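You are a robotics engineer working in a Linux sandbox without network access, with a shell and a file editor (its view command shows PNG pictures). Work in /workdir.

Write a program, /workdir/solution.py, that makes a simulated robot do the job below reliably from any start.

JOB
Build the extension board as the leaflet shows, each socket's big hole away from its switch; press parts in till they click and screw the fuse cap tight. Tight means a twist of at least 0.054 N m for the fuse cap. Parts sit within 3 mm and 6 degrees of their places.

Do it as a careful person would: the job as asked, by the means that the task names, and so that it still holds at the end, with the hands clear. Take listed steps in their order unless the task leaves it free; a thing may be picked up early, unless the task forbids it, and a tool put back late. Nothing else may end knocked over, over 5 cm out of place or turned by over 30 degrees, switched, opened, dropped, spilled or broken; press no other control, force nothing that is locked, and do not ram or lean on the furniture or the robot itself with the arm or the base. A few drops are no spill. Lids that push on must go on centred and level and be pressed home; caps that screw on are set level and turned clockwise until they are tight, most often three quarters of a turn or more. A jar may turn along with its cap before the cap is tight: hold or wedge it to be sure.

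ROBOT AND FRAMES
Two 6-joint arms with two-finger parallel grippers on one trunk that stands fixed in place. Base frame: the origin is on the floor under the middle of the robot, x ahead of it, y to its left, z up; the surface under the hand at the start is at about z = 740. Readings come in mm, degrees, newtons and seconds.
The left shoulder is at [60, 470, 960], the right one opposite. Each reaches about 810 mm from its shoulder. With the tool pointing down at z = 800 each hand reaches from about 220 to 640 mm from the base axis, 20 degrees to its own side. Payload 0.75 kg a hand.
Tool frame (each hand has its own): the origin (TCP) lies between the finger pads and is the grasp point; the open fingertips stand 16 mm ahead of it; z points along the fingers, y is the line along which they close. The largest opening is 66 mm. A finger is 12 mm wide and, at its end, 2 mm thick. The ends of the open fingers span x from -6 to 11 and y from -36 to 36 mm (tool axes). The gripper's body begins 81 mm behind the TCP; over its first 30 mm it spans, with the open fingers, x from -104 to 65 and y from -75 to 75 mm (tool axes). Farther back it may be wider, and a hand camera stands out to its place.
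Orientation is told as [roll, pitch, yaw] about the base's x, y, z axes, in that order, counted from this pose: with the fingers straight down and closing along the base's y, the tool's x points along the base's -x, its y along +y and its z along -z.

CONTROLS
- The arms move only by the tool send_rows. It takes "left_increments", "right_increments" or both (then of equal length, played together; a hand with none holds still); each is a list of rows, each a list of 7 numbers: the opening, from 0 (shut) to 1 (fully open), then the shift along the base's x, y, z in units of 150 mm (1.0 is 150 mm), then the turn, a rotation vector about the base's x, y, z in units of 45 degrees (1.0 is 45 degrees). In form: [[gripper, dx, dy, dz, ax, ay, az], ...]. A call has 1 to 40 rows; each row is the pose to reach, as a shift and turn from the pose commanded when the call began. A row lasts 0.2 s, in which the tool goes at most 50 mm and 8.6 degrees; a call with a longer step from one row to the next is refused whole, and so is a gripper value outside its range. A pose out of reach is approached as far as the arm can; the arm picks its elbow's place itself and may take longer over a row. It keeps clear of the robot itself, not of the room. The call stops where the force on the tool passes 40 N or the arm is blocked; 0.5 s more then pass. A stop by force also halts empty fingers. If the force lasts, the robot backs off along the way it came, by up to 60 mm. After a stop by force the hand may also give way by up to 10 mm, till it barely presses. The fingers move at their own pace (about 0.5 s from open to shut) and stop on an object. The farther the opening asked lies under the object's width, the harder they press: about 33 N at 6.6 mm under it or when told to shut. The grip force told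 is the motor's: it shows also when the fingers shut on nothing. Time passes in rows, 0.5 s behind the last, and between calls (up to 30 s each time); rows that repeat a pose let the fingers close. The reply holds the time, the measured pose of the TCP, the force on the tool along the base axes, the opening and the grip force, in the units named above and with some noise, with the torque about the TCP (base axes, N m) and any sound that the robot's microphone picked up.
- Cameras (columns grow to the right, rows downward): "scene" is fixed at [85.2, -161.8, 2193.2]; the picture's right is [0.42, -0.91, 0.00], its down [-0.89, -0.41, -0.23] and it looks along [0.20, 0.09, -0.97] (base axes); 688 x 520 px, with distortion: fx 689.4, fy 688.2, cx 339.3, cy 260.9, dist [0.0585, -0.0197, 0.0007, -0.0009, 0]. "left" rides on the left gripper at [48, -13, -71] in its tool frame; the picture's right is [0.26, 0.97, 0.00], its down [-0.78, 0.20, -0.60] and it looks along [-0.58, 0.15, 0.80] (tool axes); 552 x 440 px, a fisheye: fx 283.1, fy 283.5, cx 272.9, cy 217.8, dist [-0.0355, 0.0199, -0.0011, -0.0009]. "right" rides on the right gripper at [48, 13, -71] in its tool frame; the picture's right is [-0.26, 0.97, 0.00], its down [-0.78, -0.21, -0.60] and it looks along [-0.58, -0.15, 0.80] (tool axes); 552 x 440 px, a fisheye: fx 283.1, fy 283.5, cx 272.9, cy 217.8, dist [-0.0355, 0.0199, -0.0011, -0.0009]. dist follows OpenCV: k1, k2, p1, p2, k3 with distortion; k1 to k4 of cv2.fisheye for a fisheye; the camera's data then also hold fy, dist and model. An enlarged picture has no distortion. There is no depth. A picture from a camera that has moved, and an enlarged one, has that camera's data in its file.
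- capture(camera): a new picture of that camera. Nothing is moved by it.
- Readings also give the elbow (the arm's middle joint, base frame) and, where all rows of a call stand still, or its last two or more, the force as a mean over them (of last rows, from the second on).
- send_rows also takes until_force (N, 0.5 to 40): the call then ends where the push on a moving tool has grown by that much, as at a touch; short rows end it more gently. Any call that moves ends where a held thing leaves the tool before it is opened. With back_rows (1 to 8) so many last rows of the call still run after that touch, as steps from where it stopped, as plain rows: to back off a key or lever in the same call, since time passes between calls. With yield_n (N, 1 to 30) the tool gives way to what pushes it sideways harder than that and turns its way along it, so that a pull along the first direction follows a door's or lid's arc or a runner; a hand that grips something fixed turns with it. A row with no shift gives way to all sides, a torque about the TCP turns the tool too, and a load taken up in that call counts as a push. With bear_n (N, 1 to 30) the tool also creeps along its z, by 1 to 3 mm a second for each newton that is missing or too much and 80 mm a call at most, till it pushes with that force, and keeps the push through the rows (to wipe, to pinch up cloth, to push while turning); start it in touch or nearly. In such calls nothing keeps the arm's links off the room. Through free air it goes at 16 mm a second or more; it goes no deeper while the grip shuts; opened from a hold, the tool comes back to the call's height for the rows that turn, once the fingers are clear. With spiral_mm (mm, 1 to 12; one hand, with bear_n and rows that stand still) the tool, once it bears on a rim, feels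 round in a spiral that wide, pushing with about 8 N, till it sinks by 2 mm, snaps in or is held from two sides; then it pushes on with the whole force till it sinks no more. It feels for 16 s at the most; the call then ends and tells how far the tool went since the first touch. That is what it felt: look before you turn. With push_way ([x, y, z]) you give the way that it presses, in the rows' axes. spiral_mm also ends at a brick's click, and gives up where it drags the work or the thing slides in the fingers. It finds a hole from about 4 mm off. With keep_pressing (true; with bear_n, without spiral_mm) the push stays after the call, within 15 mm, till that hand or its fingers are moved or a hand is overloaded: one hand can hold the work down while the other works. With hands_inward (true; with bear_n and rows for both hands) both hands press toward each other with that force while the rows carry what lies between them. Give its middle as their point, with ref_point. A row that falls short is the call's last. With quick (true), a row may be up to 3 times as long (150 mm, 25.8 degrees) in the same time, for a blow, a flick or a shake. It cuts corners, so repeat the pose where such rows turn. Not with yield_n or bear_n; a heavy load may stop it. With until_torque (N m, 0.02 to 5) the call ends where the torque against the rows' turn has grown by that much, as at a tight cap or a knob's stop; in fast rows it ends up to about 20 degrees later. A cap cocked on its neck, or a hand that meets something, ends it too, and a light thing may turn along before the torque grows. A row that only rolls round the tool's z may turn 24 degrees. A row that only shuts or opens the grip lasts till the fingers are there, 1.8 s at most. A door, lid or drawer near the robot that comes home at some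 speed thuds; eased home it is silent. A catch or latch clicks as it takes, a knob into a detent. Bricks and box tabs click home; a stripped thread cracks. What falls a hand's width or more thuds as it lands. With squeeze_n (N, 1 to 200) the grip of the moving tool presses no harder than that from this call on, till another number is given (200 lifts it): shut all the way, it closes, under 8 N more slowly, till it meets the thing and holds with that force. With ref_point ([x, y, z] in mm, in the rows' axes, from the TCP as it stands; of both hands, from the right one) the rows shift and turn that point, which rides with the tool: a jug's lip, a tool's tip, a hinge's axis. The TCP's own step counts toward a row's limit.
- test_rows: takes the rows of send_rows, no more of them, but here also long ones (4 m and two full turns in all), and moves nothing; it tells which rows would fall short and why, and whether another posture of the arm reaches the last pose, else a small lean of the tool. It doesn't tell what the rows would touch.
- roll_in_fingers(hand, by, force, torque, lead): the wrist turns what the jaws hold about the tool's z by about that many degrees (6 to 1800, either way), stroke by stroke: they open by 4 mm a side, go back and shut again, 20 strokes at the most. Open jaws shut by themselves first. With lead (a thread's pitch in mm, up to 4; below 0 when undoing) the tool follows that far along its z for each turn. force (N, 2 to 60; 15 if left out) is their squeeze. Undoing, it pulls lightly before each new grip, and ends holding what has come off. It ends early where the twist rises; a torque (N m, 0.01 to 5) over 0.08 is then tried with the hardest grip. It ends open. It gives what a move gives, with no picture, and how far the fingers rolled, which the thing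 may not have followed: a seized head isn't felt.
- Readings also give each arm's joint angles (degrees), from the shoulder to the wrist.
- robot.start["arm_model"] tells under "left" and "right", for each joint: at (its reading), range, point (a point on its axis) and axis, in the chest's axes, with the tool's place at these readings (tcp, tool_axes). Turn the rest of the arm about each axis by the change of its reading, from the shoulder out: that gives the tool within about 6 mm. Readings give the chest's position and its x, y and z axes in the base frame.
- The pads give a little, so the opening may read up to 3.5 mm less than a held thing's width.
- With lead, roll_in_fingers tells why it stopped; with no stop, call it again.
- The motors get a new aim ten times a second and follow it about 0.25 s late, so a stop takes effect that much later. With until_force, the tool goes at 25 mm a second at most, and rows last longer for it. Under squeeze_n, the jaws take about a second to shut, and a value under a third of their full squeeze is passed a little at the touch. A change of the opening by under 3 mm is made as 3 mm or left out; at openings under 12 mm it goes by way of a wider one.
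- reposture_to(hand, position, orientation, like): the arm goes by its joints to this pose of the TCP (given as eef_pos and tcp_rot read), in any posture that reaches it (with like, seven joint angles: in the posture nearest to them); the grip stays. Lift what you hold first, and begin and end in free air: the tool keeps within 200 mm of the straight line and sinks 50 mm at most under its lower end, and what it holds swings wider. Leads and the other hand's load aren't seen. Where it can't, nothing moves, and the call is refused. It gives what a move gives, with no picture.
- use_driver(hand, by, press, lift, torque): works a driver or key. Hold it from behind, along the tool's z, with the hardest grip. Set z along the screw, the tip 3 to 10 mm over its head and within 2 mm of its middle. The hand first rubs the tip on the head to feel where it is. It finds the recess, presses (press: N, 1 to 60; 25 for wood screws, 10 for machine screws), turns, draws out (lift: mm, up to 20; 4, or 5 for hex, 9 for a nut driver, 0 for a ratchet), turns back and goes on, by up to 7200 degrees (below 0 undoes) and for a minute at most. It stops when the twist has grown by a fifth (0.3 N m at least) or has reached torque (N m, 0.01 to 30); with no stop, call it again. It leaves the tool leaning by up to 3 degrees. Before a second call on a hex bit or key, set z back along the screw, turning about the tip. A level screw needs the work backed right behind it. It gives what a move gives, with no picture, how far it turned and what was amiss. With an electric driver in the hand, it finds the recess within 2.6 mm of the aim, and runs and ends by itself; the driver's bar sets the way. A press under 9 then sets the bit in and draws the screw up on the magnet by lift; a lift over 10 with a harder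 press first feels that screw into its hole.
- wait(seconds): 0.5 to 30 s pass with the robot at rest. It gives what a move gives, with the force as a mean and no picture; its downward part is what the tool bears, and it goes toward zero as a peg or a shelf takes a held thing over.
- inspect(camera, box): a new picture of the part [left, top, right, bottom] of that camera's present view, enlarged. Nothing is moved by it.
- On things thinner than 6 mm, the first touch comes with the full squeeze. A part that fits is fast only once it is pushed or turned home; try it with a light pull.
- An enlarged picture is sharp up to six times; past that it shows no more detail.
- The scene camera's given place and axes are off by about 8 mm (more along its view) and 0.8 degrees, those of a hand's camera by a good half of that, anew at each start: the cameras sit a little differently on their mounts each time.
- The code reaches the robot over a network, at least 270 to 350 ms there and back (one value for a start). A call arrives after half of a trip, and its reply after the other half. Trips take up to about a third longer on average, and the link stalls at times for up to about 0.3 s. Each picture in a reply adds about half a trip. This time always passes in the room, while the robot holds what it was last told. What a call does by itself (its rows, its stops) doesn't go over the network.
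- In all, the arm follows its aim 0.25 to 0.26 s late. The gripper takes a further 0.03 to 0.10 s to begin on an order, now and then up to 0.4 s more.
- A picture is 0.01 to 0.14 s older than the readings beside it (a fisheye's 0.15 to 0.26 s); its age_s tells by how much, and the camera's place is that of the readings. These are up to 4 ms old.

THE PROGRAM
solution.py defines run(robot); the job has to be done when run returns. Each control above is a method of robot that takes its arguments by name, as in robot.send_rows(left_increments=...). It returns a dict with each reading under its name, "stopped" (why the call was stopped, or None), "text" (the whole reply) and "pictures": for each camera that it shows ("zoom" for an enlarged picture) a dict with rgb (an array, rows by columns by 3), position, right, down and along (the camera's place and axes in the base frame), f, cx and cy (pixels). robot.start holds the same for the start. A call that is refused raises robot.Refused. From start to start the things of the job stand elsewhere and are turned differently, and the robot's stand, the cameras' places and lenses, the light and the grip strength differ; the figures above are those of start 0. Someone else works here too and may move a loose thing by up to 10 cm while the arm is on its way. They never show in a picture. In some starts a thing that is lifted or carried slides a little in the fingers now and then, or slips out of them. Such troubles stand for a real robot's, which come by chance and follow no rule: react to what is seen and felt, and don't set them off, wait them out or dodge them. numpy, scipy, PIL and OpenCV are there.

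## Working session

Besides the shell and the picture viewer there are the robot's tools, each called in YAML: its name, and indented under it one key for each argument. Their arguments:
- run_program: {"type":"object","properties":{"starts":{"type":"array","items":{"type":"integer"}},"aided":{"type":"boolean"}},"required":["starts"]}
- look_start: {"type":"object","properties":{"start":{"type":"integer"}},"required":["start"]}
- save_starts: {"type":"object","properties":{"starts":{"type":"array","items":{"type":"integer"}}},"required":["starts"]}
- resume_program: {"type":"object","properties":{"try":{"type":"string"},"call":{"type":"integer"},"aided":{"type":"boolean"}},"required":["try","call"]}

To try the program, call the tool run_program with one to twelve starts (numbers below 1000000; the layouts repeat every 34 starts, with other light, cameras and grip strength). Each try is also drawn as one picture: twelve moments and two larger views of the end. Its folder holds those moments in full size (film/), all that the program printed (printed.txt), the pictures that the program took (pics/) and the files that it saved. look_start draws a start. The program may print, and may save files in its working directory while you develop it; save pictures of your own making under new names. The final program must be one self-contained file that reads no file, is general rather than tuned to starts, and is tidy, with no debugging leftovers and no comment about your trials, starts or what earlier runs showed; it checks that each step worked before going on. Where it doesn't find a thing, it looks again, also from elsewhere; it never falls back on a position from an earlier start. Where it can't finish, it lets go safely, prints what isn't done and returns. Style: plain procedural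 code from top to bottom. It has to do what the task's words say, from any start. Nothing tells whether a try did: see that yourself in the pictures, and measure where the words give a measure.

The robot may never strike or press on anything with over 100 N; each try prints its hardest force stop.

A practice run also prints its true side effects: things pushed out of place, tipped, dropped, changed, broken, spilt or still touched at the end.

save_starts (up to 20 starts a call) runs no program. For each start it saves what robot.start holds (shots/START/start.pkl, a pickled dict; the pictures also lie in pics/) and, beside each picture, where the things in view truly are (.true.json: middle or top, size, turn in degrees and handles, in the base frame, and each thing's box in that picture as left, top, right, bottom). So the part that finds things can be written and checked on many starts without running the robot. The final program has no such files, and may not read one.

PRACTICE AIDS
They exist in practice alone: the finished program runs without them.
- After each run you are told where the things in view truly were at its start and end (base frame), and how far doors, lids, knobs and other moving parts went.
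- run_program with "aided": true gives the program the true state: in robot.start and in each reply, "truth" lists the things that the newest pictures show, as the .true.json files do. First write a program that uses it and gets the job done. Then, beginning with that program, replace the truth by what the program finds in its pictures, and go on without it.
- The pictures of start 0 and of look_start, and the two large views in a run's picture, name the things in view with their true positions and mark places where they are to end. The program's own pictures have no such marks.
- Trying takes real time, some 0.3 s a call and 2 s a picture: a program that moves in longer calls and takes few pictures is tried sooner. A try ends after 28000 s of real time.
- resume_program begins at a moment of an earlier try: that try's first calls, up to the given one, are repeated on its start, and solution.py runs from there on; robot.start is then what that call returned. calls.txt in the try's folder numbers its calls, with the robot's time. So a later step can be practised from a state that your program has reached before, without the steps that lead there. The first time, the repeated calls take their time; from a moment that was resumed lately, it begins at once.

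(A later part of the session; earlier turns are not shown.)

```bash
cd /workdir && cat src/00_base.py src/10_shapes.py src/15_parts.py
```

```text
"""Builds the extension board with two arms.

Every part is found by fitting a small solid model to enlarged pictures. The scene camera
gives the map of the table; the hand cameras guide each grasp and each insertion.
Lengths are in mm, angles in degrees, and poses are 4 x 4 matrices in the base frame.
"""
import cv2
import numpy as np
from scipy.spatial.transform import Rotation

cv2.setNumThreads(1)

DEG = np.pi / 180
TABLE = 740.0
HANDS = ("left", "right")
UP = np.array([0.0, 0.0, 1.0])


class Setback(Exception):
    """Something didn't go as planned: the hands are cleared and the table is looked over afresh."""


# ---------------------------------------------------------------- poses

def rot(vector):
    """Rotation matrix of a rotation vector in degrees."""
    return cv2.Rodrigues(np.asarray(vector, float) * DEG)[0]


def rotvec(R):
    return Rotation.from_matrix(R).as_rotvec() / DEG


def turn(axis, angle):
    """Rotation about one axis. Like the functions below it, it also takes whole arrays."""
    angle = np.asarray(angle) * DEG
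    R = np.zeros((*angle.shape, 3, 3))
    i, j = (axis + 1) % 3, (axis + 2) % 3
    R[..., axis, axis] = 1
    R[..., i, i] = R[..., j, j] = np.cos(angle)
    R[..., j, i] = np.sin(angle)
    R[..., i, j] = -R[..., j, i]
    return R


def rx(angle):
    return turn(0, angle)


def ry(angle):
    return turn(1, angle)


def rz(angle):
    return turn(2, angle)


def pose(R=np.eye(3), p=(0, 0, 0)):
    T = np.zeros((*np.broadcast_shapes(R.shape[:-2], np.shape(p)[:-1]), 4, 4))
    T[..., :3, :3], T[..., :3, 3], T[..., 3, 3] = R, p, 1
    return T


def at(x, y, z, yaw=0.0):
    return pose(rz(yaw), (x, y, z))


def inv(T):
    R = T[..., :3, :3].swapaxes(-1, -2)
    return pose(R, -(R @ T[..., :3, 3:])[..., 0])


def apply(T, points):
    return np.asarray(points, float) @ T[..., :3, :3].swapaxes(-1, -2) + (T[:, None, :3, 3] if T.ndim > 2 else T[:3, 3])


def shifted(T, shift):
    return pose(T[..., :3, :3], T[..., :3, 3] + shift)


def raised(T, height):
    return shifted(T, np.multiply.outer(height, UP))


def nudged(T, twist):
    """T shifted by twist[:3] and turned about its own origin by twist[3:], in base axes."""
    return pose(rot(twist[3:]) @ T[:3, :3], T[:3, 3] + twist[:3])


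def twist_to(A, B):
    """The twist that nudges A onto B."""
    return np.r_[B[:3, 3] - A[:3, 3], rotvec(B[:3, :3] @ A[:3, :3].T)]


def norm(vector):
    return float(np.linalg.norm(vector))


def angle_between(a, b):
    return np.arctan2(norm(np.cross(a, b)), np.dot(a, b)) / DEG


def wrap(angle):
    return (angle + 180) % 360 - 180


def heading(vector):
    vector = np.asarray(vector)
    return np.arctan2(vector[..., 1], vector[..., 0]) / DEG


def lever(offset):
    """Carries a twist about one point over to a point that lies at this offset from it."""
    L = np.eye(6)
    L[:3, 3:] = np.cross(np.eye(3), offset).T * DEG
    return L


def spread(shift, turn):
    """Covariance of a pose from the standard deviations of its shift and its turn."""
    return np.diag(np.r_[np.broadcast_to(shift, 3), np.broadcast_to(turn, 3)] ** 2.0)


# ---------------------------------------------------------------- solid models

NEAR = 12.0
COLOURS = {name: np.array(rgb, float) for name, rgb in {
    "table": (125, 125, 123), "white": (210, 205, 195), "ivory": (185, 181, 168), "floor": (150, 146, 134),
    "clip": (165, 160, 147), "grey": (130, 130, 131), "dark": (45, 46, 46), "black": (28, 28, 28),
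    "steel": (170, 168, 165), "red": (175, 45, 36), "rocker": (155, 48, 42), "green": (52, 140, 65),
    "blue": (58, 110, 180), "orange": (195, 108, 38), "brass": (120, 92, 28), "wood": (150, 112, 68)}.items()}
OPPONENT = np.array([[0.58, 1.0, 0.6], [0.58, -1.0, 0.6], [0.58, 0.0, -1.2]], np.float32)


def rectangle(length, width, x=0.0, y=0.0, radius=0.0):
    corners = []
    for k, (sx, sy) in enumerate(((1, 1), (-1, 1), (-1, -1), (1, -1))):
        for angle in np.linspace(0, 90, 4 if radius > 2 else 2) if radius else (0,):
            corners.append((x + sx * (length / 2 - radius) + radius * np.cos((90 * k + angle) * DEG),
                            y + sy * (width / 2 - radius) + radius * np.sin((90 * k + angle) * DEG)))
    return np.array(corners)


def circle(diameter, x=0.0, y=0.0):
    angles = np.arange(24) * 15 * DEG
    return np.c_[np.cos(angles), np.sin(angles)] * diameter * 0.503 + (x, y)


def level(outline, z):
    return np.c_[outline, np.full(len(outline), z)]


def patch(outline, z, colour):
    """A printed mark: one face that looks upward. A face is (rings, colour, starts a surface)."""
    return [([level(outline, z + 0.1)], colour, True)]


def walls(low, high, colour):
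    """The faces between two rings; those that meet at a slight angle make one surface."""
    faces = []
    for k in range(len(low)):
        j = (k + 1) % len(low)
        corner = angle_between(low[k] - low[k - 1], low[j] - low[k]) > 35
        faces.append(([np.array([low[k], low[j], high[j], high[k]])], colour, corner or k == 0))
    return faces


def prism(outline, bottom, top, colour, holes=()):
    rings = [outline] + [hole[::-1] for hole in holes]
    faces = [([level(ring, top) for ring in rings], colour, True),
             ([level(ring[::-1], bottom) for ring in rings], colour, True)]
    for ring in rings:
        faces += walls(level(ring, bottom), level(ring, top), colour)
    return faces


def lathe(profile, x=0.0, y=0.0):
    """A round part from (diameter, height, colour of the face that ends there), going up its outside."""
    rings = [level(circle(diameter, x, y), z) for diameter, z, _ in profile]
    faces = [([rings[0][::-1]], profile[0][2], True), ([rings[-1]], profile[-1][2], True)]
    for low, high, (diameter, z, colour) in zip(rings, rings[1:], profile[1:]):
        if low[0, 2] == z:
            faces.append(([low, high[::-1]] if low[0, 0] > high[0, 0] else [high[::-1], low], colour, True))
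        else:
            faces += walls(low, high, colour)
    return faces


def placed(faces, T):
    return [([apply(T, ring) for ring in rings], colour, new) for rings, colour, new in faces]


def solid(faces):
    """Packs faces into the arrays that are drawn."""
    points, slices, normals, count = [], [], [], 0
    for rings, _, _ in faces:
        normal = np.cross(rings[0], np.roll(rings[0], -1, 0)).sum(0)
        normals.append(normal / norm(normal))
        slices.append([])
        for ring in rings:
            slices[-1].append(slice(count, count + len(ring)))
            points.append(ring)
            count += len(ring)
    return {"points": np.vstack(points), "rings": slices, "normals": np.array(normals),
            "starts": np.array([rings[0].start for rings in slices]),
            "colours": np.array([COLOURS[colour] for _, colour, _ in faces]),
            "surfaces": np.cumsum([new for _, _, new in faces]) - 1}


# ---------------------------------------------------------------- the parts
# The board's frame has its origin under the middle of the shell, x along its length away from the
# surge guard and y toward the sockets. Each part's frame has its origin under its middle.

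COLUMNS = (-56, -4, 48, 100)
RAIL_PLACES = {"live rail": (-27, "red"), "neutral rail": (0, "dark"), "earth rail": (27, "green")}


def shell_faces():
    faces = prism(rectangle(268, 112, radius=4.8), 0, 34, "ivory", [rectangle(260.3, 104.3)])
    faces += prism(rectangle(260.8, 104.8), 0.5, 6, "floor")
    for y, colour in RAIL_PLACES.values():
        faces += patch(rectangle(168, 12, 20, y), 6, colour)
        for end in (1, -1):
            faces += prism(rectangle(3, 18.5, 20 + end * 102, y), 6, 13, "clip")
            for side in (1, -1):
                faces += prism(rectangle(14, 2.8, 20 + end * 93.7, y + side * 8), 6, 13, "clip")
    faces += prism(rectangle(30.7, 46.5, -108), 6, 11.6, "clip", [rectangle(25, 41, -108)])
    return faces + patch(rectangle(22, 36, -108), 6, "orange")


def rail_faces(colour):
    faces = prism(rectangle(200, 12), 0, 3.5, colour) + prism(rectangle(196, 7.7), 3.5, 15.3, colour)
    faces += patch(rectangle(188, 2.2), 15.3, "brass")
    for k in range(4):
        faces += prism(rectangle(9, 5.4, (k - 1.5) * 52), 15.3, 16, "brass")
    return faces


def plate_holes(socket, switch, charger, holder, lamp):
    holes = [rectangle(*charger, -106, 24), circle(holder, -113, -30), circle(lamp, -86, -30)]
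    for x in COLUMNS:
        holes += [rectangle(*socket, x, 24), rectangle(*switch, x, -30)]
    return holes


def module_faces(body, head, colour):
    """The edges are slightly rounded, so the boxes are drawn a trifle smaller than they are."""
    return (prism(rectangle(*np.subtract(body, 0.4)), 0.1, 16, "dark")
            + prism(rectangle(*np.subtract(head, 0.2), radius=1.1), 16, 27.9, colour))


def charger_faces():
    faces = module_faces((18, 40), (22, 45), "grey")
    for y in (9.5, -9.5):
        faces += patch(rectangle(7, 13.6, 0, y), 27.9, "white") + patch(rectangle(5.4, 12, 0, y), 28, "black")
    return faces


def block_faces():
    return prism(rectangle(153, 36, radius=1.5), 0, 16, "wood",
                 [circle(11.6, -54), circle(15.6, 0), circle(8.3, 54)])


# Sections of a finger in the tool's frame: z, its span in x, and its span outward from the pad.
FINGER = np.array([(16, -2.2, 7.8, 0, 1.7), (-14, -13.4, 13.5, 3.1, 15.6), (-35, -30, 26, 4, 25),
                   (-80, -33, 28, 4, 30)])


def finger_faces(opening):
    """The two fingers in the tool's frame, a little larger than they are."""
    faces = []
    for side in (1, -1):
        rings = []
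        for z, x0, x1, y0, y1 in FINGER + (1, -1.2, 1.2, -0.8, 1):
            low, high = sorted((side * (opening / 2 + y0), side * (opening / 2 + y1)))
            rings.append(np.array([(x1, high, z), (x0, high, z), (x0, low, z), (x1, low, z)]))
        faces += [([rings[0]], "black", True)]
        for end, root in zip(rings, rings[1:]):
            faces += walls(root, end, "black")
    return faces


FACES = {
    "shell": shell_faces(),
    **{name: rail_faces(colour) for name, (_, colour) in RAIL_PLACES.items()},
    "surge guard": prism(rectangle(23.8, 39.8, radius=1.2), 0.1, 15.9, "orange"),
    "frame": prism(rectangle(268, 112, radius=4.5), 4, 11, "dark",
                   plate_holes((37, 41), (19, 26), (19, 41), 15, 11)),
    "charger": charger_faces(),
    "socket": module_faces((36, 40), (44, 45), "white") + patch(circle(8.3, 0, 11.7), 27.9, "black")
    + patch(circle(5.9, 9.5, -10.5), 27.9, "black") + patch(circle(5.9, -9.5, -10.5), 27.9, "black"),
    "switch": module_faces((18, 25), (22, 30), "white") + prism(rectangle(15.8, 23.8), 27.9, 28.9, "rocker"),
    "holder": lathe([(11.6, 0, "dark"), (14, 1.2, "dark"), (14, 16, "dark"), (19.6, 16, "dark"), (19.6, 28, "dark"),
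                     (12.1, 28, "dark"), (12.1, 36, "brass")]) + patch(circle(7), 36, "black"),
    "lamp": lathe([(8.2, 0, "dark"), (10, 1, "dark"), (10, 16, "dark"), (14, 16, "green"), (14, 28.4, "green"),
                   (11.1, 30, "green")]),
    "cover": prism(rectangle(268, 112, radius=4.8), 0, 10, "blue",
                   plate_holes((45.4, 46.4), (23.4, 31.4), (23.4, 46.4), 21, 15)),
    "fuse": prism(circle(6), 0, 32, "steel"),
    "cap": lathe([(22.3, 0, "dark"), (22.3, 22.3, "dark"), (20.4, 23.3, "dark")]),
    "block": block_faces(),
}
MODELS = {name: solid(faces) for name, faces in FACES.items()}
```

```bash
cd /workdir && cat src/20_vision.py src/30_arms.py
```

```text
# ---------------------------------------------------------------- drawing and fitting models

def project(picture, points):
    """Pixels and depths of points in the base frame."""
    X = apply(inv(picture["pose"]), points)
    depth = np.maximum(X[..., 2], 1e-3)
    return picture["f"] * X[..., :2] / depth[..., None] + picture["centre"], X[..., 2]


def clip_near(ring):
    """The part of a polygon (camera frame) that lies in front of the camera."""
    ahead = ring[:, 2] > NEAR
    if ahead.all() or not ahead.any():
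        return ring[ahead]
    kept = []
    for a, b in zip(ring, np.roll(ring, -1, 0)):
        if a[2] > NEAR:
            kept.append(a)
        if (a[2] > NEAR) != (b[2] > NEAR):
            kept.append(a + (b - a) * (NEAR - a[2]) / (b[2] - a[2]))
    return np.array(kept)


def draw(picture, things, window):
    """Draws (model, pose) pairs: the inverse depth and the face number of each pixel.

    Also gives the colour, the thing and the surface of each face; face 0 is the background.
    """
    x0, y0, x1, y1 = window
    f, centre = picture["f"], picture["centre"] - (x0, y0)
    size = np.array([x1 - x0, y1 - y0])
    nearness = np.zeros(size[::-1], np.float32)
    faces = np.zeros(size[::-1], np.int32)
    ray_x, ray_y = ((np.arange(size[k], dtype=np.float32) - np.float32(centre[k])) / np.float32(f)
                    for k in (0, 1))
    colours, owners, surfaces = [COLOURS["table"][None]], [[-1]], [[-1]]
    first = 1
    for number, (model, T) in enumerate(things):
        M = inv(picture["pose"]) @ T
        X = apply(M, model["points"])
        normals = model["normals"] @ M[:3, :3].T
        starts = model["starts"]
        offsets = np.sum(normals * X[starts], 1)
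        pixels = f * X[:, :2] / np.maximum(X[:, 2:], NEAR) + centre
        low, high = np.minimum.reduceat(pixels, starts), np.maximum.reduceat(pixels, starts)
        cut = np.minimum.reduceat(X[:, 2], starts) <= NEAR
        shown = (offsets < -0.02) & (np.maximum.reduceat(X[:, 2], starts) > NEAR)
        shown &= cut | ((high > 0).all(1) & (low < size).all(1))
        for k in np.flatnonzero(shown):
            if cut[k]:
                rings = [clip_near(X[ring]) for ring in model["rings"][k]]
                rings = [f * ring[:, :2] / ring[:, 2:] + centre for ring in rings if len(ring)]
                low[k], high[k] = rings[0].min(0), rings[0].max(0)
            else:
                rings = [pixels[ring] for ring in model["rings"][k]]
            left, top = max(int(low[k, 0]), 0), max(int(low[k, 1]), 0)
            right, bottom = min(int(high[k, 0]) + 2, size[0]), min(int(high[k, 1]) + 2, size[1])
            if right <= left or bottom <= top:
                continue
            mask = np.zeros((bottom - top, right - left), np.uint8)
            cv2.fillPoly(mask, [np.rint((ring - (left, top)) * 16).astype(np.int32) for ring in rings],
                         1, shift=4)
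            a, b, c = (normals[k] / offsets[k]).astype(np.float32)
            plane = (a * ray_x[left:right] + c) + (b * ray_y[top:bottom, None])
            np.minimum(plane, np.float32(1 / max(X[model["rings"][k][0], 2].min(), NEAR)), out=plane)
            front = mask.view(bool) & (plane > nearness[top:bottom, left:right])
            np.copyto(nearness[top:bottom, left:right], plane, where=front)
            np.copyto(faces[top:bottom, left:right], first + k, where=front)
        light = 0.47 + 0.53 * np.maximum(model["normals"] @ T[2, :3], -0.3)
        colours.append(model["colours"] * light[:, None])
        owners.append(np.full(len(starts), number))
        surfaces.append(model["surfaces"] + first)
        first += len(starts)
    return nearness, faces, np.vstack(colours), np.concatenate(owners), np.concatenate(surfaces)


def model_edges(picture, model, T, others=(), margin=0, count=500):
    """Points on the edges of a model that the picture should show, given what hides them.

    Gives the points (model frame), the edges' normals in the picture and the colours on the
    side that each normal points away from and toward.
    """
    height, width = picture["rgb"].shape[:2]
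    pixels, depth = project(picture, apply(T, model["points"]))
    low, high = np.array([-margin, -margin]), np.array([width + margin, height + margin])
    if depth.min() > NEAR:
        low, high = np.maximum(low, pixels.min(0) - 8), np.minimum(high, pixels.max(0) + 8)
    if (high - low < 12).any() or depth.max() < NEAR:
        return None
    window = (*low.astype(int), *high.astype(int))
    nearness, faces, colours, owners, surfaces = draw(picture, [(model, T), *others], window)
    surface = surfaces[faces]
    border = np.zeros(surface.shape, bool)
    border[:, :-1] = surface[:, 1:] != surface[:, :-1]
    across = np.zeros(surface.shape, bool)
    across[:-1] = surface[1:] != surface[:-1]
    border |= across
    border[:5], border[-5:], border[:, :5], border[:, -5:] = False, False, False, False
    v, u = np.nonzero(border)
    v2, u2 = v + across[v, u], u + ~across[v, u]
    second = nearness[v2, u2] > nearness[v, u]
    v, v2, u, u2 = (np.where(second, b, a) for a, b in ((v, v2), (v2, v), (u, u2), (u2, u)))
    own = np.flatnonzero(owners[faces[v, u]] == 0)
    rng = np.random.default_rng(0)
    own = rng.permutation(own)[:4 * count]
    if len(own) < 10:
        return None
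    v, u, v2, u2 = v[own], u[own], v2[own], u2[own]
    dy, dx = (grid.ravel() for grid in np.mgrid[-4:5, -4:5])
    weights = np.exp(-(dx ** 2 + dy ** 2) / 10.0)
    patch = surface[v[:, None] + dy.clip(-3, 3), u[:, None] + dx.clip(-3, 3)]
    inner, outer = patch == surface[v, u][:, None], patch == surface[v2, u2][:, None]
    normals = ((outer * 1.0 - inner) * weights) @ np.c_[dx, dy]
    length = np.linalg.norm(normals, axis=1)
    normals /= length[:, None] + 1e-9
    sides = []
    for way in (-2, 2):
        sides.append(faces[np.rint(v + way * normals[:, 1]).astype(int),
                           np.rint(u + way * normals[:, 0]).astype(int)])
    inside, outside = colours[sides[0]], colours[sides[1]]
    contrast = np.linalg.norm(outside - inside, axis=1) / np.linalg.norm(outside + inside + 30, axis=1)
    keep = np.flatnonzero((length > 12) & (contrast > 0.07))
    if len(keep) < 10:
        return None
    direction = (heading(normals[keep]) // 20 % 9).astype(int)
    keep = keep[np.argsort(rng.random(len(keep)) * np.bincount(direction)[direction] ** 0.6)[:count]]
    rays = np.c_[(np.c_[u, v] + window[:2] - picture["centre"]) / picture["f"], np.ones(len(u))]
    points = apply(inv(T) @ picture["pose"], rays[keep] / nearness[v, u][keep, None])
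    return {"points": points, "normals": normals[keep], "inside": inside[keep], "outside": outside[keep]}


def sample(image, pixels):
    pixels = pixels.astype(np.float32)
    return cv2.remap(image, pixels[..., 0], pixels[..., 1], cv2.INTER_LINEAR,
                     borderMode=cv2.BORDER_REPLICATE)


def edge_strength(before, after, edges):
    """How much a step from one colour to another is like the expected one, from 0 to 1."""
    expected = (edges["outside"] - edges["inside"]) @ OPPONENT
    expected /= np.linalg.norm(expected, axis=1, keepdims=True)
    step = (after - before) @ OPPONENT
    along = np.maximum(np.einsum("nkc,nc->nk", step, expected.astype(np.float32)), 0)
    size = np.linalg.norm(step, axis=2) + 1e-3
    relative = along * (along / size) ** 2 / ((before + after).mean(2) + 40)
    return relative / (relative + 0.06), along


def find_edges(picture, edges, pixels, reach):
    """The best matching edge along each normal: its offset in pixels and its strength."""
    steps = np.arange(-reach - 2, reach + 3)
    profile = sample(picture["smooth"], pixels[:, None] + edges["normals"][:, None] * steps[:, None])
    strength, slope = edge_strength(profile[:, :-2], profile[:, 2:], edges)
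    peak = (slope[:, 1:-1] >= slope[:, :-2]) & (slope[:, 1:-1] > slope[:, 2:])
    merit = strength[:, 1:-1] * peak * np.exp(-0.7 * (steps[2:-2] / reach) ** 2)
    best = merit.argmax(1)
    rows = np.arange(len(best))
    a, b, c = (slope[rows, best + k] for k in range(3))
    offset = best - reach + 0.5 * (a - c) / np.minimum(a - 2 * b + c, -1e-6)
    height, width = picture["rgb"].shape[:2]
    seen = ((pixels > 3) & (pixels < (width - 4, height - 4))).all(1) & (profile.sum(2).min(1) > 1)
    found = seen & (merit[rows, best] > 0.1)
    return np.where(found, offset, 99.0), np.where(found, strength[rows, best + 1], 0.0), seen


def pixel_motion(picture, T, points):
    """Pixels of model points, and how they move with a twist of the model."""
    arms = points @ T[:3, :3].T
    pixels, depth = project(picture, arms + T[:3, 3])
    axes = picture["pose"][:3, :3].T
    slopes = (pixels - picture["centre"]) / picture["f"]
    by_shift = (axes[:2] - slopes[:, :, None] * axes[2]) * (picture["f"] / depth)[:, None, None]
    return pixels, np.concatenate([by_shift, np.cross(arms[:, None], by_shift) * DEG], 2)


def refine(picture, model, T, prior, covariance, others=(), reaches=(12, 6, 3)):
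    """Moves a model onto its edges in the picture; the prior holds what they leave open."""
    stiffness = np.linalg.inv(covariance)
    for reach in reaches:
        edges = model_edges(picture, model, T, others)
        if edges is None:
            return None
        for cutoff in np.geomspace(reach + 1, reach / 2 + 0.5, 5):
            pixels, motion = pixel_motion(picture, T, edges["points"])
            offset, strength, seen = find_edges(picture, edges, pixels, reach)
            J = np.einsum("nk,nkj->nj", edges["normals"], motion)
            weight = strength * np.maximum(1 - (offset / cutoff) ** 2, 0) ** 2
            weight *= min(1, 60 / len(weight)) / ((0.2 * reach) ** 2 + 0.01 * (J[:, :3] ** 2).sum(1))
            information = J.T @ (J * weight[:, None]) + stiffness
            T = nudged(T, np.linalg.solve(information, J.T @ (weight * offset)
                                          + stiffness @ twist_to(T, prior)))
    pixels, depth = project(picture, apply(T, edges["points"]))
    offset, strength, seen = find_edges(picture, edges, pixels, 3)
    matched = (np.abs(offset) < np.hypot(1.4, 0.18 * picture["f"] / depth)) * np.minimum(strength / 0.35, 1)
    return {"pose": T, "covariance": np.linalg.inv(information),
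            "score": matched.sum() / max(seen.sum(), 10), "edges": edges, "matched": matched}


def rough_poses(picture, model, prior, covariance, others=(), count=3):
    """Tries many poses out of the prior's spread and gives the few that match best."""
    edges = model_edges(picture, model, prior, others, margin=40, count=120)
    if edges is None:
        return []
    pixels, motion = pixel_motion(picture, prior, edges["points"])
    J = np.einsum("nk,nkj->nj", edges["normals"], motion)
    root = np.linalg.cholesky(covariance)
    _, sizes, axes = np.linalg.svd(J @ root / np.sqrt(len(J)), full_matrices=False)
    basis = root @ axes.T
    rng = np.random.default_rng(0)
    blur = float(np.clip(np.prod(np.maximum(sizes[:3], 3)) ** (1 / 3) / 2.5, 2.5, 12))
    tries = rng.normal(size=(2000, 6)) * np.where(sizes > blur, 1.25, 0.5)
    height, width = picture["rgb"].shape[:2]
    for _ in range(3):
        moved = pixels[:, None] + np.einsum("nkj,hj->nhk", motion @ basis, tries)
        side = edges["normals"][:, None] * blur
        strength = edge_strength(sample(picture["smooth"], moved - side),
                                 sample(picture["smooth"], moved + side), edges)[0]
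        seen = ((moved > 0) & (moved < (width, height))).all(2)
        merit = np.where(seen, strength, 0.2).mean(0) - 0.003 * (tries ** 2).sum(1)
        ranked = tries[np.argsort(-merit)]
        best = []
        while len(best) < 6 and len(ranked):
            best.append(ranked[0])
            ranked = ranked[np.linalg.norm((ranked - ranked[0]) * sizes, axis=1) > 1.5 * blur]
        jitter = rng.normal(size=(600, 6)) * np.minimum(0.7 * blur / (sizes + 1e-6), 0.7)
        jitter[:len(best)] = 0
        tries = np.resize(best, (600, 6)) + jitter
        blur = max(0.55 * blur, 2.0)
    return [nudged(prior, basis @ z) for z in best[:count]]


def locate(picture, model, prior, covariance, others=(), good=0.8):
    """The pose of a model in a picture, near the prior; None if it is not in view."""
    fits = []
    for T in rough_poses(picture, model, prior, covariance, others):
        fit = refine(picture, model, T, prior, covariance, others)
        if fit:
            fits.append(fit)
            if fit["score"] > good:
                break
    return max(fits, key=lambda fit: fit["score"], default=None)


# ---------------------------------------------------------------- the arms
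# Joint angles are those that the motors read. An arm's calibration turns them into true poses.
# The joints are soft, so a motor's aim has to lead the joint by its friction, sag and load.

SHOULDERS = {"left": np.array([60.0, 470.0, 960.0]), "right": np.array([60.0, -470.0, 960.0])}
UPPER_ARM = np.array([59.55, 0.0, 300.0])
FOREARM, WRIST = 300.0, 199.8
DOWN = np.diag([-1.0, 1.0, -1.0])
LOWEST = np.array([-165.0, -95.0, 22.0, -130.0, 16.0, -166.0])
HIGHEST = np.array([165.0, 66.0, 165.0, 130.0, 119.0, 166.0])
STIFFNESS = np.array([43.0, 265.0, 227.0, 10.0, 37.0, 10.0])
FULL_OPENING = 66.0


def forward(hand, q):
    R = rz(q[..., 0]) @ ry(q[..., 1])
    p = SHOULDERS[hand] + R @ UPPER_ARM
    R = R @ ry(q[..., 2])
    p = p + R[..., 2] * FOREARM
    R = R @ rz(q[..., 3]) @ ry(q[..., 4]) @ rz(q[..., 5])
    return pose(R, p + R[..., 2] * WRIST)


def backward(hand, T):
    """The joint angles for a pose, with the elbow up; the arm is stretched if it is too far."""
    wrist = T[..., :3, 3] - T[..., :3, 2] * WRIST - SHOULDERS[hand]
    upper, crank = np.hypot(UPPER_ARM[0], UPPER_ARM[2]), np.arctan2(UPPER_ARM[0], UPPER_ARM[2])
    cosine = np.clip(((wrist ** 2).sum(-1) - upper ** 2 - FOREARM ** 2) / (2 * upper * FOREARM), -1, 1)
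    bend = np.arccos(cosine)
    lean = (np.arctan2(np.hypot(wrist[..., 0], wrist[..., 1]), wrist[..., 2]) - crank
            - np.arctan2(FOREARM * np.sin(bend), upper + FOREARM * cosine))
    q = [heading(wrist), lean / DEG, (bend + crank) / DEG]
    M = ry(-q[1] - q[2]) @ rz(-q[0]) @ T[..., :3, :3]
    return np.stack(q + [heading(M[..., 2]), np.arccos(np.clip(M[..., 2, 2], -1, 1)) / DEG,
                         heading(M[..., 2, :2] * (-1, 1))], -1)


def leeway(q):
    """How far the joint angles lie within their ranges."""
    return np.minimum(q - LOWEST, HIGHEST - q).min(-1)


def true_pose(arm, q):
    return arm["foot"] @ forward(arm["hand"], q + arm["offsets"])


def tool_pose(arm):
    return true_pose(arm, arm["joints"])


def joints_for(arm, T):
    return backward(arm["hand"], inv(arm["foot"]) @ T) - arm["offsets"]


def lag(q, way):
    """By how much the aims lead the joints while these move this way (-1 to 1 for each)."""
    load = 0.84 * np.sin((q[1] + 11) * DEG) + 0.62 * np.sin((q[1] + q[2]) * DEG)
    load += 0.07 * (ry(q[1] + q[2]) @ rz(q[3]) @ ry(q[4]))[0, 2]
    friction = np.array([0.15, 0.15 + 0.6 * abs(load), 0.36, 0.17, 0.21, 0.1])
    return np.array([0, -0.03 - load, -0.42, 0, 0, 0]) + friction * way


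def strain(arm, q, point, force):
    """By how much the aims lead the joints while this point of the tool pushes with a force."""
    local = apply(inv(true_pose(arm, q)), point)
    motion = (apply(true_pose(arm, q + np.eye(6) * 0.01), local[None])[:, 0] - point) / (10 * DEG)
    return motion @ force / STIFFNESS / DEG


def given_pose(picture):
    axes = np.array([picture["right"], picture["down"], picture["along"]]).T
    return pose(Rotation.from_matrix(axes).as_matrix(), picture["position"])


def read_pose(reply, hand):
    roll, pitch, yaw = reply[hand + "_tcp_rot"]
    return pose(rz(yaw) @ ry(pitch) @ rx(roll) @ DOWN, reply[hand + "_eef_pos"])


def take_readings(world, reply):
    for hand, arm in world["arms"].items():
        arm["joints"] = backward(hand, read_pose(reply, hand))
        arm["opening"] = reply[hand + "_opening"]
        arm["force"] = np.array(reply[hand + "_wrist_force"])
    return reply


def new_arm(start, hand):
    lens = start["pictures"][hand]
    return {"hand": hand, "offsets": np.zeros(6), "foot": np.eye(4), "lens error": np.eye(4), "lens": lens,
            "camera": inv(read_pose(start, hand)) @ given_pose(lens),
            "aim": None, "target": None, "way": np.zeros(6), "bias": np.zeros(6), "grip": FULL_OPENING, "held": None}


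def reposture(world, arm, q):
    """Goes to joint angles through free air. Afterwards the commanded pose is known again."""
    T = forward(arm["hand"], q)
    sign = -1 if arm["hand"] == "left" else 1
    reply = world["robot"].reposture_to(
        hand=arm["hand"], position=T[:3, 3].tolist(),
        orientation=Rotation.from_matrix(T[:3, :3] @ DOWN).as_euler("xyz", degrees=True).tolist(),
        like=[float(angle) for angle in (sign * q[0], q[1], 0, q[2], sign * q[3], q[4], sign * q[5])])
    arm["aim"] = arm["target"] = q
    return take_readings(world, reply)


def play(world, arm, aims, **options):
    """Sends the motors through these aims, one to a row or more where the step is long."""
    hand = arm["hand"]
    path = [arm["aim"]]
    for q in aims:
        count = 1
        while True:
            steps = np.linspace(path[-1], q, count + 1)
            poses = forward(hand, steps)
            twists = [twist_to(A, B) for A, B in zip(poses, poses[1:])]
            longest = max(max(norm(twist[:3]) / 46, norm(twist[3:]) / 8.2) for twist in twists)
            if longest <= 1:
                break
            count = max(count + 1, int(count * longest))
        path += list(steps[1:])
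    text = ""
    for first in range(0, len(path) - 1, 40):
        poses = forward(hand, np.array(path[first:first + 41]))
        rows = [[arm["grip"] / FULL_OPENING, *(twist_to(poses[0], T) / np.repeat((150, 45), 3)).tolist()]
                for T in poses[1:]]
        reply = take_readings(world, world["robot"].send_rows(**{hand + "_increments": rows}, **options))
        arm["aim"] = path[first + len(rows)]
        text += reply["text"]
        if reply["stopped"] or "out of reach" in reply["text"]:
            arm["lost"] = True
            break
    return {**reply, "text": text}
```

```bash
cd /workdir && cat src/40_looking.py src/45_finding.py src/50_clearance.py
```

```text
# ---------------------------------------------------------------- pictures

def make_picture(rgb, f, centre, T):
    return {"rgb": rgb, "f": f, "centre": np.asarray(centre, float), "pose": T,
            "smooth": cv2.GaussianBlur(rgb.astype(np.float32), (0, 0), 1.0)}


def enlarge(world, camera, lens, points, largest):
    """Enlarged pictures that hold these points (camera frame), each of so many pixels' width at most."""
    points = points[points[:, 2] > NEAR]
    if not len(points):
        return []
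    slopes = points[:, :2] / points[:, 2:]
    radius = np.linalg.norm(slopes, axis=1, keepdims=True) + 1e-9
    if camera == "scene":
        slopes = slopes * (1 + lens["dist"][0] * np.minimum(radius, 1) ** 2)
    else:
        slopes = slopes * np.arctan(radius) / radius
    pixels = slopes * lens["f"] + (lens["cx"], lens["cy"])
    size = np.array(lens["rgb"].shape[1::-1])
    low, high = np.maximum(pixels.min(0), 0), np.minimum(pixels.max(0), size)
    if (high - low < 12).any():
        return []
    xs, ys = (np.linspace(a, b - 12, int((b - a) / largest) + 2).astype(int).tolist() for a, b in zip(low, high))
    zooms = [world["robot"].inspect(camera=camera, box=[x0, y0, x1 + 12, y1 + 12])["pictures"]["zoom"]
             for x0, x1 in zip(xs, xs[1:]) for y0, y1 in zip(ys, ys[1:])]
    return [make_picture(zoom["rgb"], zoom["f"], (zoom["cx"] - 0.5, zoom["cy"] - 0.5), given_pose(zoom))
            for zoom in zooms]


def lens_matrix(picture):
    (cx, cy), f = picture["centre"], picture["f"]
    return np.array([[f, 0, cx], [0, f, cy], [0, 0, 1]]) @ picture["pose"][:3, :3].T


def joined(pictures, view, size):
    """Pictures that were taken from one place, as another view from there of this width and height."""
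    total, weight = np.zeros((*size[::-1], 3), np.float32), np.zeros(size[::-1], np.float32)
    for picture in pictures:
        H = lens_matrix(view) @ np.linalg.inv(lens_matrix(picture))
        inner = np.pad(np.ones(np.array(picture["rgb"].shape[:2]) - 4, np.uint8), 2)
        share = cv2.warpPerspective(cv2.distanceTransform(inner, cv2.DIST_L1, 3) ** 2, H, size.tolist())
        total += cv2.warpPerspective(picture["rgb"], H, size.tolist()) * share[..., None]
        weight += share
    view = make_picture((total / (weight[..., None] + 1e-6)).astype(np.uint8), view["f"], view["centre"], view["pose"])
    return {**view, "covered": weight > 0.5}


def panorama(pictures):
    axes = Rotation.from_matrix([picture["pose"][:3, :3] for picture in pictures]).mean().as_matrix()
    rays = np.vstack([np.linalg.solve(lens_matrix(picture) @ axes, np.c_[
        picture["centre"] + [(1, 0), (-1, 0), (0, 1), (0, -1)] * picture["centre"], np.ones(4)].T).T
                      for picture in pictures])
    slopes = np.clip(rays[:, :2] / rays[:, 2:], -1.3, 1.3)
    f = min(pictures[0]["f"], 1000 / np.ptp(slopes, axis=0).max())
    view = {"f": f, "centre": -slopes.min(0) * f, "pose": pose(axes, pictures[-1]["pose"][:3, 3])}
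    return joined(pictures, view, (np.ptp(slopes, axis=0) * f).astype(int))


def hand_picture(world, arm, points, largest=330):
    pictures = enlarge(world, arm["hand"], arm["lens"], apply(inv(tool_pose(arm) @ arm["camera"]), points), largest)
    if not pictures:
        return None
    picture = panorama(pictures) if len(pictures) > 1 else pictures[0]
    read = forward(arm["hand"], arm["joints"])
    creep = picture["pose"][:3, 3] - apply(read, arm["camera"][:3, 3])
    arm["joints"] = backward(arm["hand"], shifted(read, creep))
    picture["mounted"] = inv(forward(arm["hand"], arm["joints"])) @ picture["pose"]
    picture["pose"] = tool_pose(arm) @ arm["lens error"] @ picture["mounted"]
    return picture


def fingers(arm):
    """The fingers as a thing that hides others."""
    return solid(finger_faces(arm["opening"])), tool_pose(arm)


def surroundings(kind, T, margin):
    low, high = bounds(kind)
    return apply(T, box_corners(low - margin, high + margin))


def box_corners(low, high):
    return np.array([(x, y, z) for x in (low[0], high[0]) for y in (low[1], high[1]) for z in (low[2], high[2])])


def top_view(pictures, low, high):
    """Joins pictures that were taken from one place into a view straight down, a pixel to a mm of table."""
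    eye = pictures[0]["pose"][:3, 3]
    view = {"f": eye[2] - TABLE, "centre": (np.array(high) - eye[:2])[::-1],
            "pose": pose(np.array([[0, -1, 0], [-1, 0, 0], [0, 0, -1.0]]), eye)}
    return joined(pictures, view, np.subtract(high, low).astype(int)[::-1])


WORK_LOW, WORK_HIGH = (150, -580), (810, 800)


def scene_tiles(world):
    lens, tiles = world["robot"].start["pictures"]["scene"], []
    xs, ys = np.linspace(WORK_LOW[0], WORK_HIGH[0], 3), np.linspace(WORK_LOW[1], WORK_HIGH[1], 5)
    for x0, x1 in zip(xs, xs[1:]):
        for y0, y1 in zip(ys, ys[1:]):
            corners = box_corners((x0 - 10, y0 - 10, TABLE), (x1 + 10, y1 + 10, TABLE))
            tiles += enlarge(world, "scene", lens, apply(inv(given_pose(lens)), corners), 1000)
    return tiles


# ---------------------------------------------------------------- finding things on the table

COUNTS = {kind: 4 if kind in ("socket", "switch") else 1 for kind in MODELS if kind != "fuse"}
LEAFLET_WIDTH = 430
STANDING = ("loose", "seated")
ROUND = ("holder", "lamp", "fuse", "cap")
# How each kind can rest: (tilt, turn about its own axis before the tilt), the usual way first.
RESTS = {kind: [(0, 0)] for kind in MODELS} | {kind: [(0, 0), (81.6, 90)] for kind in RAIL_PLACES} | {
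    "switch": [(82.9, 0), (0, 0), (81.1, 90), (180, 0)],
    "charger": [(82.9, 0), (0, 0), (81.1, 90), (180, 0)],
    "socket": [(0, 0), (180, 0), (76, 0), (76, 180), (81.1, 90), (81.1, -90)],
    "surge guard": [(0, 0), (90, 0), (90, 90)],
    "holder": [(90, 0), (0, 0)], "lamp": [(90, 0), (0, 0), (180, 0)], "fuse": [(90, 0)], "cap": [(0, 0), (90, 0)]}


def bounds(kind):
    points = MODELS[kind]["points"]
    return points.min(0), points.max(0)


def middle(kind):
    return np.mean(bounds(kind), 0)


def resting(kind, rest):
    """The pose of a part that rests on z = 0, with its middle over the origin."""
    R = ry(rest[0]) @ rz(rest[1])
    lowest = 0 if kind == "frame" else (MODELS[kind]["points"] @ R[2]).min()
    return pose(R, (*-(R @ middle(kind))[:2], -lowest))


def centre_of(thing):
    return apply(thing["pose"], middle(thing["kind"]))


def tint(rgb):
    """How colours differ from the bare table's, in brightness and in hue."""
    return (np.sqrt(rgb / COLOURS["table"]) - 1).astype(np.float32) @ OPPONENT


def table_spot(view, pixel):
    eye = view["pose"][:3, 3]
    return eye[:2] - (pixel - view["centre"])[..., ::-1] * (eye[2] - TABLE) / view["f"]


def add_contrast(view):
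    """Takes the light and the table's own colour out of a top view."""
    small = cv2.resize(view["smooth"], None, fx=1 / 6, fy=1 / 6, interpolation=cv2.INTER_AREA) + 1
    covered = cv2.resize(view["covered"] * 1.0, small.shape[1::-1], interpolation=cv2.INTER_AREA) > 0.99
    table = np.median(small[covered], 0)
    for tolerance in (0.3, 0.15, 0.1, 0.07):
        bare = (covered & (np.linalg.norm(tint(small / table * COLOURS["table"]), axis=2) < tolerance))[..., None]
        table = ((cv2.GaussianBlur(small * bare, (0, 0), 8) + 1e-3 * table)
                 / (cv2.GaussianBlur(np.float32(bare), (0, 0), 8)[..., None] + 1e-3))
    top = cv2.convexHull(cv2.findNonZero(cv2.erode(np.uint8(bare), np.ones((5, 5)), borderValue=0)))
    view["on table"] = cv2.fillConvexPoly(np.zeros(view["covered"].shape, np.uint8), top * 6 + 3, 1)
    view["on table"] = cv2.dilate(view["on table"], np.ones((13, 13)))
    view["bare"] = cv2.resize(np.uint8(bare), view["rgb"].shape[1::-1], interpolation=cv2.INTER_NEAREST)
    table = cv2.resize(table, view["rgb"].shape[1::-1])
    view["contrast"] = tint(view["smooth"] / table * COLOURS["table"]) * view["covered"][..., None]
    return view


def template(view, kind, T, border):
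    """A part's expected contrast, the pixels that count (it and a border), and their window."""
    pixels = project(view, apply(T, MODELS[kind]["points"]))[0]
    window = (*(pixels.min(0) - border - 1).astype(int), *(pixels.max(0) + border + 2).astype(int))
    _, faces, colours, _, _ = draw(view, [(MODELS[kind], T)], window)
    mask = cv2.dilate(np.float32(faces > 0), cv2.getStructuringElement(cv2.MORPH_ELLIPSE, (2 * border + 1,) * 2))
    return cv2.GaussianBlur(tint(colours)[faces], (0, 0), 0.8), mask, window


def crop(image, window):
    x0, y0, x1, y1 = window
    return cv2.warpAffine(image, np.float32([[1, 0, -x0], [0, 1, -y0]]), (int(x1 - x0), int(y1 - y0)),
                          flags=cv2.INTER_NEAREST)


def likeness(view, kind, T):
    """1 where the view shows just this part in this pose, 0 where it shows bare table."""
    expected, mask, window = template(view, kind, T, 3)
    seen = crop(view["contrast"], window) * mask[..., None]
    return 2 * np.sum(seen * expected) / (np.sum(seen ** 2) + np.sum(expected ** 2))


def candidates(view, kind, rest):
    """Poses at which templates of a part match the view, the best first."""
    size = np.ptp(bounds(kind), axis=0)
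    scale = 4 if size[1] > 100 else 3 if size[0] > 100 else 2
    contrast = cv2.resize(view["contrast"], None, fx=1 / scale, fy=1 / scale, interpolation=cv2.INTER_AREA)
    coarse = {"f": view["f"] / scale, "centre": (view["centre"] + 0.5) / scale - 0.5, "pose": view["pose"]}
    energy = (contrast ** 2).sum(2)
    allowed = cv2.resize(view["on table"], energy.shape[::-1], interpolation=cv2.INTER_NEAREST)
    cell = int(coarse["f"] * min(8 / size[2], 0.5))
    yaws = [0] if kind in ROUND and rest[0] % 180 == 0 else np.arange(0, 360, 6 if size[0] > 100 else 15)
    if kind in (*RAIL_PLACES, "surge guard") and rest[0] == 0:
        yaws = yaws[yaws < 180]
    found = []
    for v in range(0, energy.shape[0], cell):
        for u in range(0, energy.shape[1], cell):
            shape = np.array(energy[v:v + cell, u:u + cell].shape)
            if (energy * allowed)[max(v - 8, 0):v + cell + 8, max(u - 8, 0):u + cell + 8].max() < 0.05:
                continue
            anchor = (u, v) + shape[::-1] // 2
            spot = table_spot(coarse, anchor)
            scores = []
            for yaw in yaws:
                expected, mask, window = template(coarse, kind, at(*spot, TABLE, yaw) @ resting(kind, rest), 2)
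                window = np.r_[window[:2] + (np.array((u, v)) - anchor), window[2:] + ((u, v) + shape[::-1] - 1 - anchor)]
                cross = cv2.matchTemplate(crop(contrast, window), expected, cv2.TM_CCORR)
                power = cv2.matchTemplate(crop(energy, window), mask, cv2.TM_CCORR)
                scores.append(2 * cross / (power + np.sum(expected ** 2)))
            best = np.max(scores, 0) * allowed[v:v + cell, u:u + cell]
            for row, column in np.argwhere((best > 0.35) & (best == cv2.dilate(best, np.ones((9, 9))))):
                spot = table_spot(coarse, np.array([u + column, v + row]))
                yaw = yaws[np.argmax([score[row, column] for score in scores])]
                found.append((best[row, column], at(*spot, TABLE, yaw) @ resting(kind, rest)))
    return [T for _, T in sorted(found, key=lambda match: -match[0])]


def lookalikes(kind, T):
    """This pose and those that look much like it."""
    if kind == "socket":
        return list(T @ pose(rz([0, 90, 180, 270])))
    if kind == "charger" and abs(T[2, 2]) < 0.7:
        body = pose(p=apply(T, (0, 0, 8)))
        return [T, body @ pose(rz(180)) @ inv(body) @ T]
    return [T]


def polished(view, kind, rough):
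    """Rough matches fitted to the edges in the view, each with its merit."""
    fits = [refine(view, MODELS[kind], T, T, spread((5, 5, 2), (1, 1, 8)), reaches=(6, 3, 2))
            for T in lookalikes(kind, rough)]
    return [(likeness(view, kind, fit["pose"]) + fit["score"] / 2, fit["pose"]) for fit in fits if fit]


def settled(kind, T, eye):
    """The nearest pose in which a part rests on the table, along the line of sight."""
    rest = min((resting(kind, rest) for rest in RESTS[kind]), key=lambda rest: rest_error(kind, rest, T))
    centre, height = apply(T, middle(kind)), TABLE + apply(rest, middle(kind))[2]
    centre = eye + (centre - eye) * (height - eye[2]) / (centre[2] - eye[2])
    if kind in ROUND:
        yaw = heading(T[:3, 2]) if abs(rest[2, 2]) < 0.5 else 0
    else:
        yaw = heading((T[:3, :3] @ rest[:3, :3].T)[:, 0])
    return at(*centre[:2], TABLE, yaw) @ rest


def rest_error(kind, rest, T):
    return abs(rest[2, 2] - T[2, 2]) if kind in ROUND else norm(rest[2, :3] - T[2, :3])


def cover_up(view, outline):
    """Blanks what is explained already, so that no other part is found in it."""
    hull = cv2.convexHull(np.rint(outline).astype(np.int32))
    cv2.fillConvexPoly(view["contrast"], hull, (0, 0, 0))
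    cv2.polylines(view["contrast"], [hull], True, (0, 0, 0), 3)


def silhouette(view, thing):
    return project(view, apply(thing["pose"], MODELS[thing["kind"]]["points"]))[0]


def find_leaflet(view):
    """The middle of the leaflet's foot, with x pointing behind it: the nearest long edge with light behind."""
    light = cv2.blur(view["contrast"][..., 0], (5, 1))
    edge = np.float32(np.roll(light, 2, 0) - np.roll(light, -2, 0) > 0.06)
    lines = []
    for yaw in np.arange(-20, 20, 0.5):
        x, y = np.mgrid[540:820, -500:800]
        spots = apply(at(0, 0, TABLE, yaw), np.stack([x, y, 0 * x], -1))
        cover = cv2.blur(cv2.remap(edge, project(view, spots)[0].astype(np.float32), None, cv2.INTER_NEAREST),
                         (LEAFLET_WIDTH, 1), borderType=cv2.BORDER_CONSTANT)
        lines += [(cover[k].max(), at(0, 0, TABLE, yaw) @ at(x[k, 0], y[0, cover[k].argmax()], 0))
                  for k in np.argsort(-cover.max(1))[:12]]
    best = max(cover for cover, _ in lines)
    foot = min((foot for cover, foot in lines if cover > 0.92 * best), key=lambda foot: foot[0, 3])
    outline = project(view, apply(foot, level(rectangle(400, LEAFLET_WIDTH, 205), 0)))[0]
    cv2.fillConvexPoly(view["on table"], np.rint(outline).astype(np.int32), 0)
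    return foot if best > 0.5 else None


def find_things(view, wanted, rests=1):
    """Finds up to so many of each kind: the large kinds first, then the small ones by their likeness."""
    found = []
    large = [kind for kind in ("shell", "cover", "frame", "block", *RAIL_PLACES, "socket") if kind in wanted]
    small = [kind for kind in wanted if kind not in (*large, "charger")]
    for kinds in [[kind] for kind in large] + [small] + [["charger"]] * ("charger" in wanted):
        matches = []
        for kind in kinds:
            for rest in RESTS[kind][:rests]:
                tried = []
                for T in candidates(view, kind, rest):
                    if len(tried) < wanted[kind] + 2 + 6 * (kind == "charger") and all(
                            norm(T[:3, 3] - other) > 20 for other in tried):
                        tried.append(T[:3, 3])
                        matches += [(*match, kind) for match in polished(view, kind, T)]
        for merit, T, kind in sorted(matches, key=lambda match: -match[0]):
            if (merit > 0.9 and sum(thing["kind"] == kind for thing in found) < wanted[kind]
                    and likeness(view, kind, T) > 0.5):
                found.append({"kind": kind, "pose": settled(kind, T, view["pose"][:3, 3]), "state": "loose",
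                              "merit": merit})
                cover_up(view, silhouette(view, found[-1]))
    return found


# ---------------------------------------------------------------- keeping clear of things
# The room is a map of heights with cells of 1 mm. What clears it stays clear when raised.

MAP_LOW, MAP_SIZE = np.array([100, -720]), np.array([820, 1600])
MARGINS = (2, 5, 10)
OVERHEAD = {"f": 1e6, "centre": np.zeros(2),
            "pose": pose(np.array([[0, 1, 0], [1, 0, 0], [0, 0, -1.0]]), (*MAP_LOW, TABLE + 1e6))}


def frame_points(x0, x1, y0, y1, z, spacing):
    """Points along the sides of a level rectangle."""
    corners = level(rectangle(x1 - x0, y1 - y0, (x0 + x1) / 2, (y0 + y1) / 2), z)
    return np.vstack([np.linspace(a, b, int(norm(b - a) / spacing) + 1, endpoint=False)
                      for a, b in zip(corners, np.roll(corners, 1, 0))])


def finger_points(heights, spacing):
    """Points on both fingers when they are shut."""
    half = np.vstack([frame_points(*(np.interp(-z, -FINGER[:, 0], FINGER[:, k]) for k in (1, 2, 3, 4)), z, spacing)
                      for z in heights]) + (0, 0.01, 0)
    return np.vstack([half, half * (1, -1, 1)])


TIP_POINTS = finger_points((16, 12, 8, 3, -3, -9, -14), 7)
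ROOT_POINTS = finger_points((-24, -35, -50, -65), 20)
BODY_POINTS = np.vstack([frame_points(*section, 18) for section in (
    (-35, 30, -75, 75, -81), (-35, 30, -75, 75, -115), (30, 66, -34, 34, -70), (30, 66, -34, 34, -97),
    (-104, -70, -23, 23, -88), (-117, -70, -23, 23, -108), (-110, -60, -23, 23, -135),
    (-40, 40, -40, 40, -160), (-40, 40, -45, 45, -210))])


def opened(points, opening):
    return points + np.sign(points[:, 1:2]) * (0, opening / 2, 0)


def room_heights(world):
    """The table, the robot's stand, the wall and the leaflet."""
    x, y = np.ogrid[:MAP_SIZE[0], :MAP_SIZE[1]]
    x, y = x + MAP_LOW[0], y + MAP_LOW[1]
    heights = np.full(MAP_SIZE, TABLE, np.float32)
    stand = np.mean([apply(arm["foot"], SHOULDERS[hand]) for hand, arm in world["arms"].items()], 0)
    heights[(x < stand[0] + 118) & (np.abs(y - stand[1]) < 620)] = 834
    heights[np.hypot(x - stand[0], np.abs(y - stand[1]) - 470) < 115] = 940
    foot = world["leaflet"]
    behind, along = ((x - foot[0, 3]) * foot[0, k] + (y - foot[1, 3]) * foot[1, k] for k in (0, 1))
    sheet = (behind > -6) & (np.abs(along) < LEAFLET_WIDTH / 2 + 15)
    heights[sheet] = TABLE + np.minimum((behind[sheet] + 10) / np.tan(27 * DEG), 280)
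    heights[:, y[0] > world["wall"]] = 2000
    return heights


def relief(world, without=()):
    """The heights of the room and its things, grown sideways by each of the margins."""
    things = [(MODELS[thing["kind"]], thing["pose"]) for thing in world["things"]
              if thing["state"] != "held" and not any(thing is other for other in without)]
    nearness = draw(OVERHEAD, things, (0, 0, *MAP_SIZE[::-1]))[0].astype(float)
    heights = np.maximum(world["room"], TABLE + 1e6 - 1 / np.maximum(nearness, 1e-9)).astype(np.float32)
    maps = []
    for step in np.diff((0, *MARGINS)):
        heights = cv2.dilate(heights, cv2.getStructuringElement(cv2.MORPH_ELLIPSE, (2 * int(step) + 1,) * 2))
        maps.append(heights)
    return maps


def clearances(maps, poses, points):
    """For each map and each pose, how high the lowest of these points stays above the map."""
    gaps = np.zeros((len(maps), len(poses)), np.float32)
    points = points.T.astype(np.float32)
    for first in range(0, len(poses), 2000):
        T = poses[first:first + 2000].astype(np.float32)
        x, y, z = (T[:, k, :3] @ points + T[:, k, 3:] for k in range(3))
        cells = (np.clip((x + np.float32(0.5 - MAP_LOW[0])).astype(np.int32), 0, MAP_SIZE[0] - 1) * MAP_SIZE[1]
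                 + np.clip((y + np.float32(0.5 - MAP_LOW[1])).astype(np.int32), 0, MAP_SIZE[1] - 1))
        for k, heights in enumerate(maps):
            gaps[k, first:first + 2000] = (z - heights.take(cells)).min(1)
    return gaps


def near_stand(arm, q, points):
    """True where the robot, by its own reckoning, would not let these points come so near to its stand."""
    X = apply(forward(arm["hand"], q), points)
    return ((X[..., 0] < 183) & (X[..., 2] < 840)).any(-1)


def hand_points(arm):
    """Points on the whole hand and on what it holds."""
    points = [opened(TIP_POINTS, arm["opening"]), opened(ROOT_POINTS, arm["opening"]), BODY_POINTS]
    if arm["held"]:
        low, high = bounds(arm["held"]["kind"])
        points += [apply(arm["in hand"], frame_points(low[0], high[0], low[1], high[1], z, 12))
                   for z in (low[2], high[2])]
    return np.vstack(points)
```

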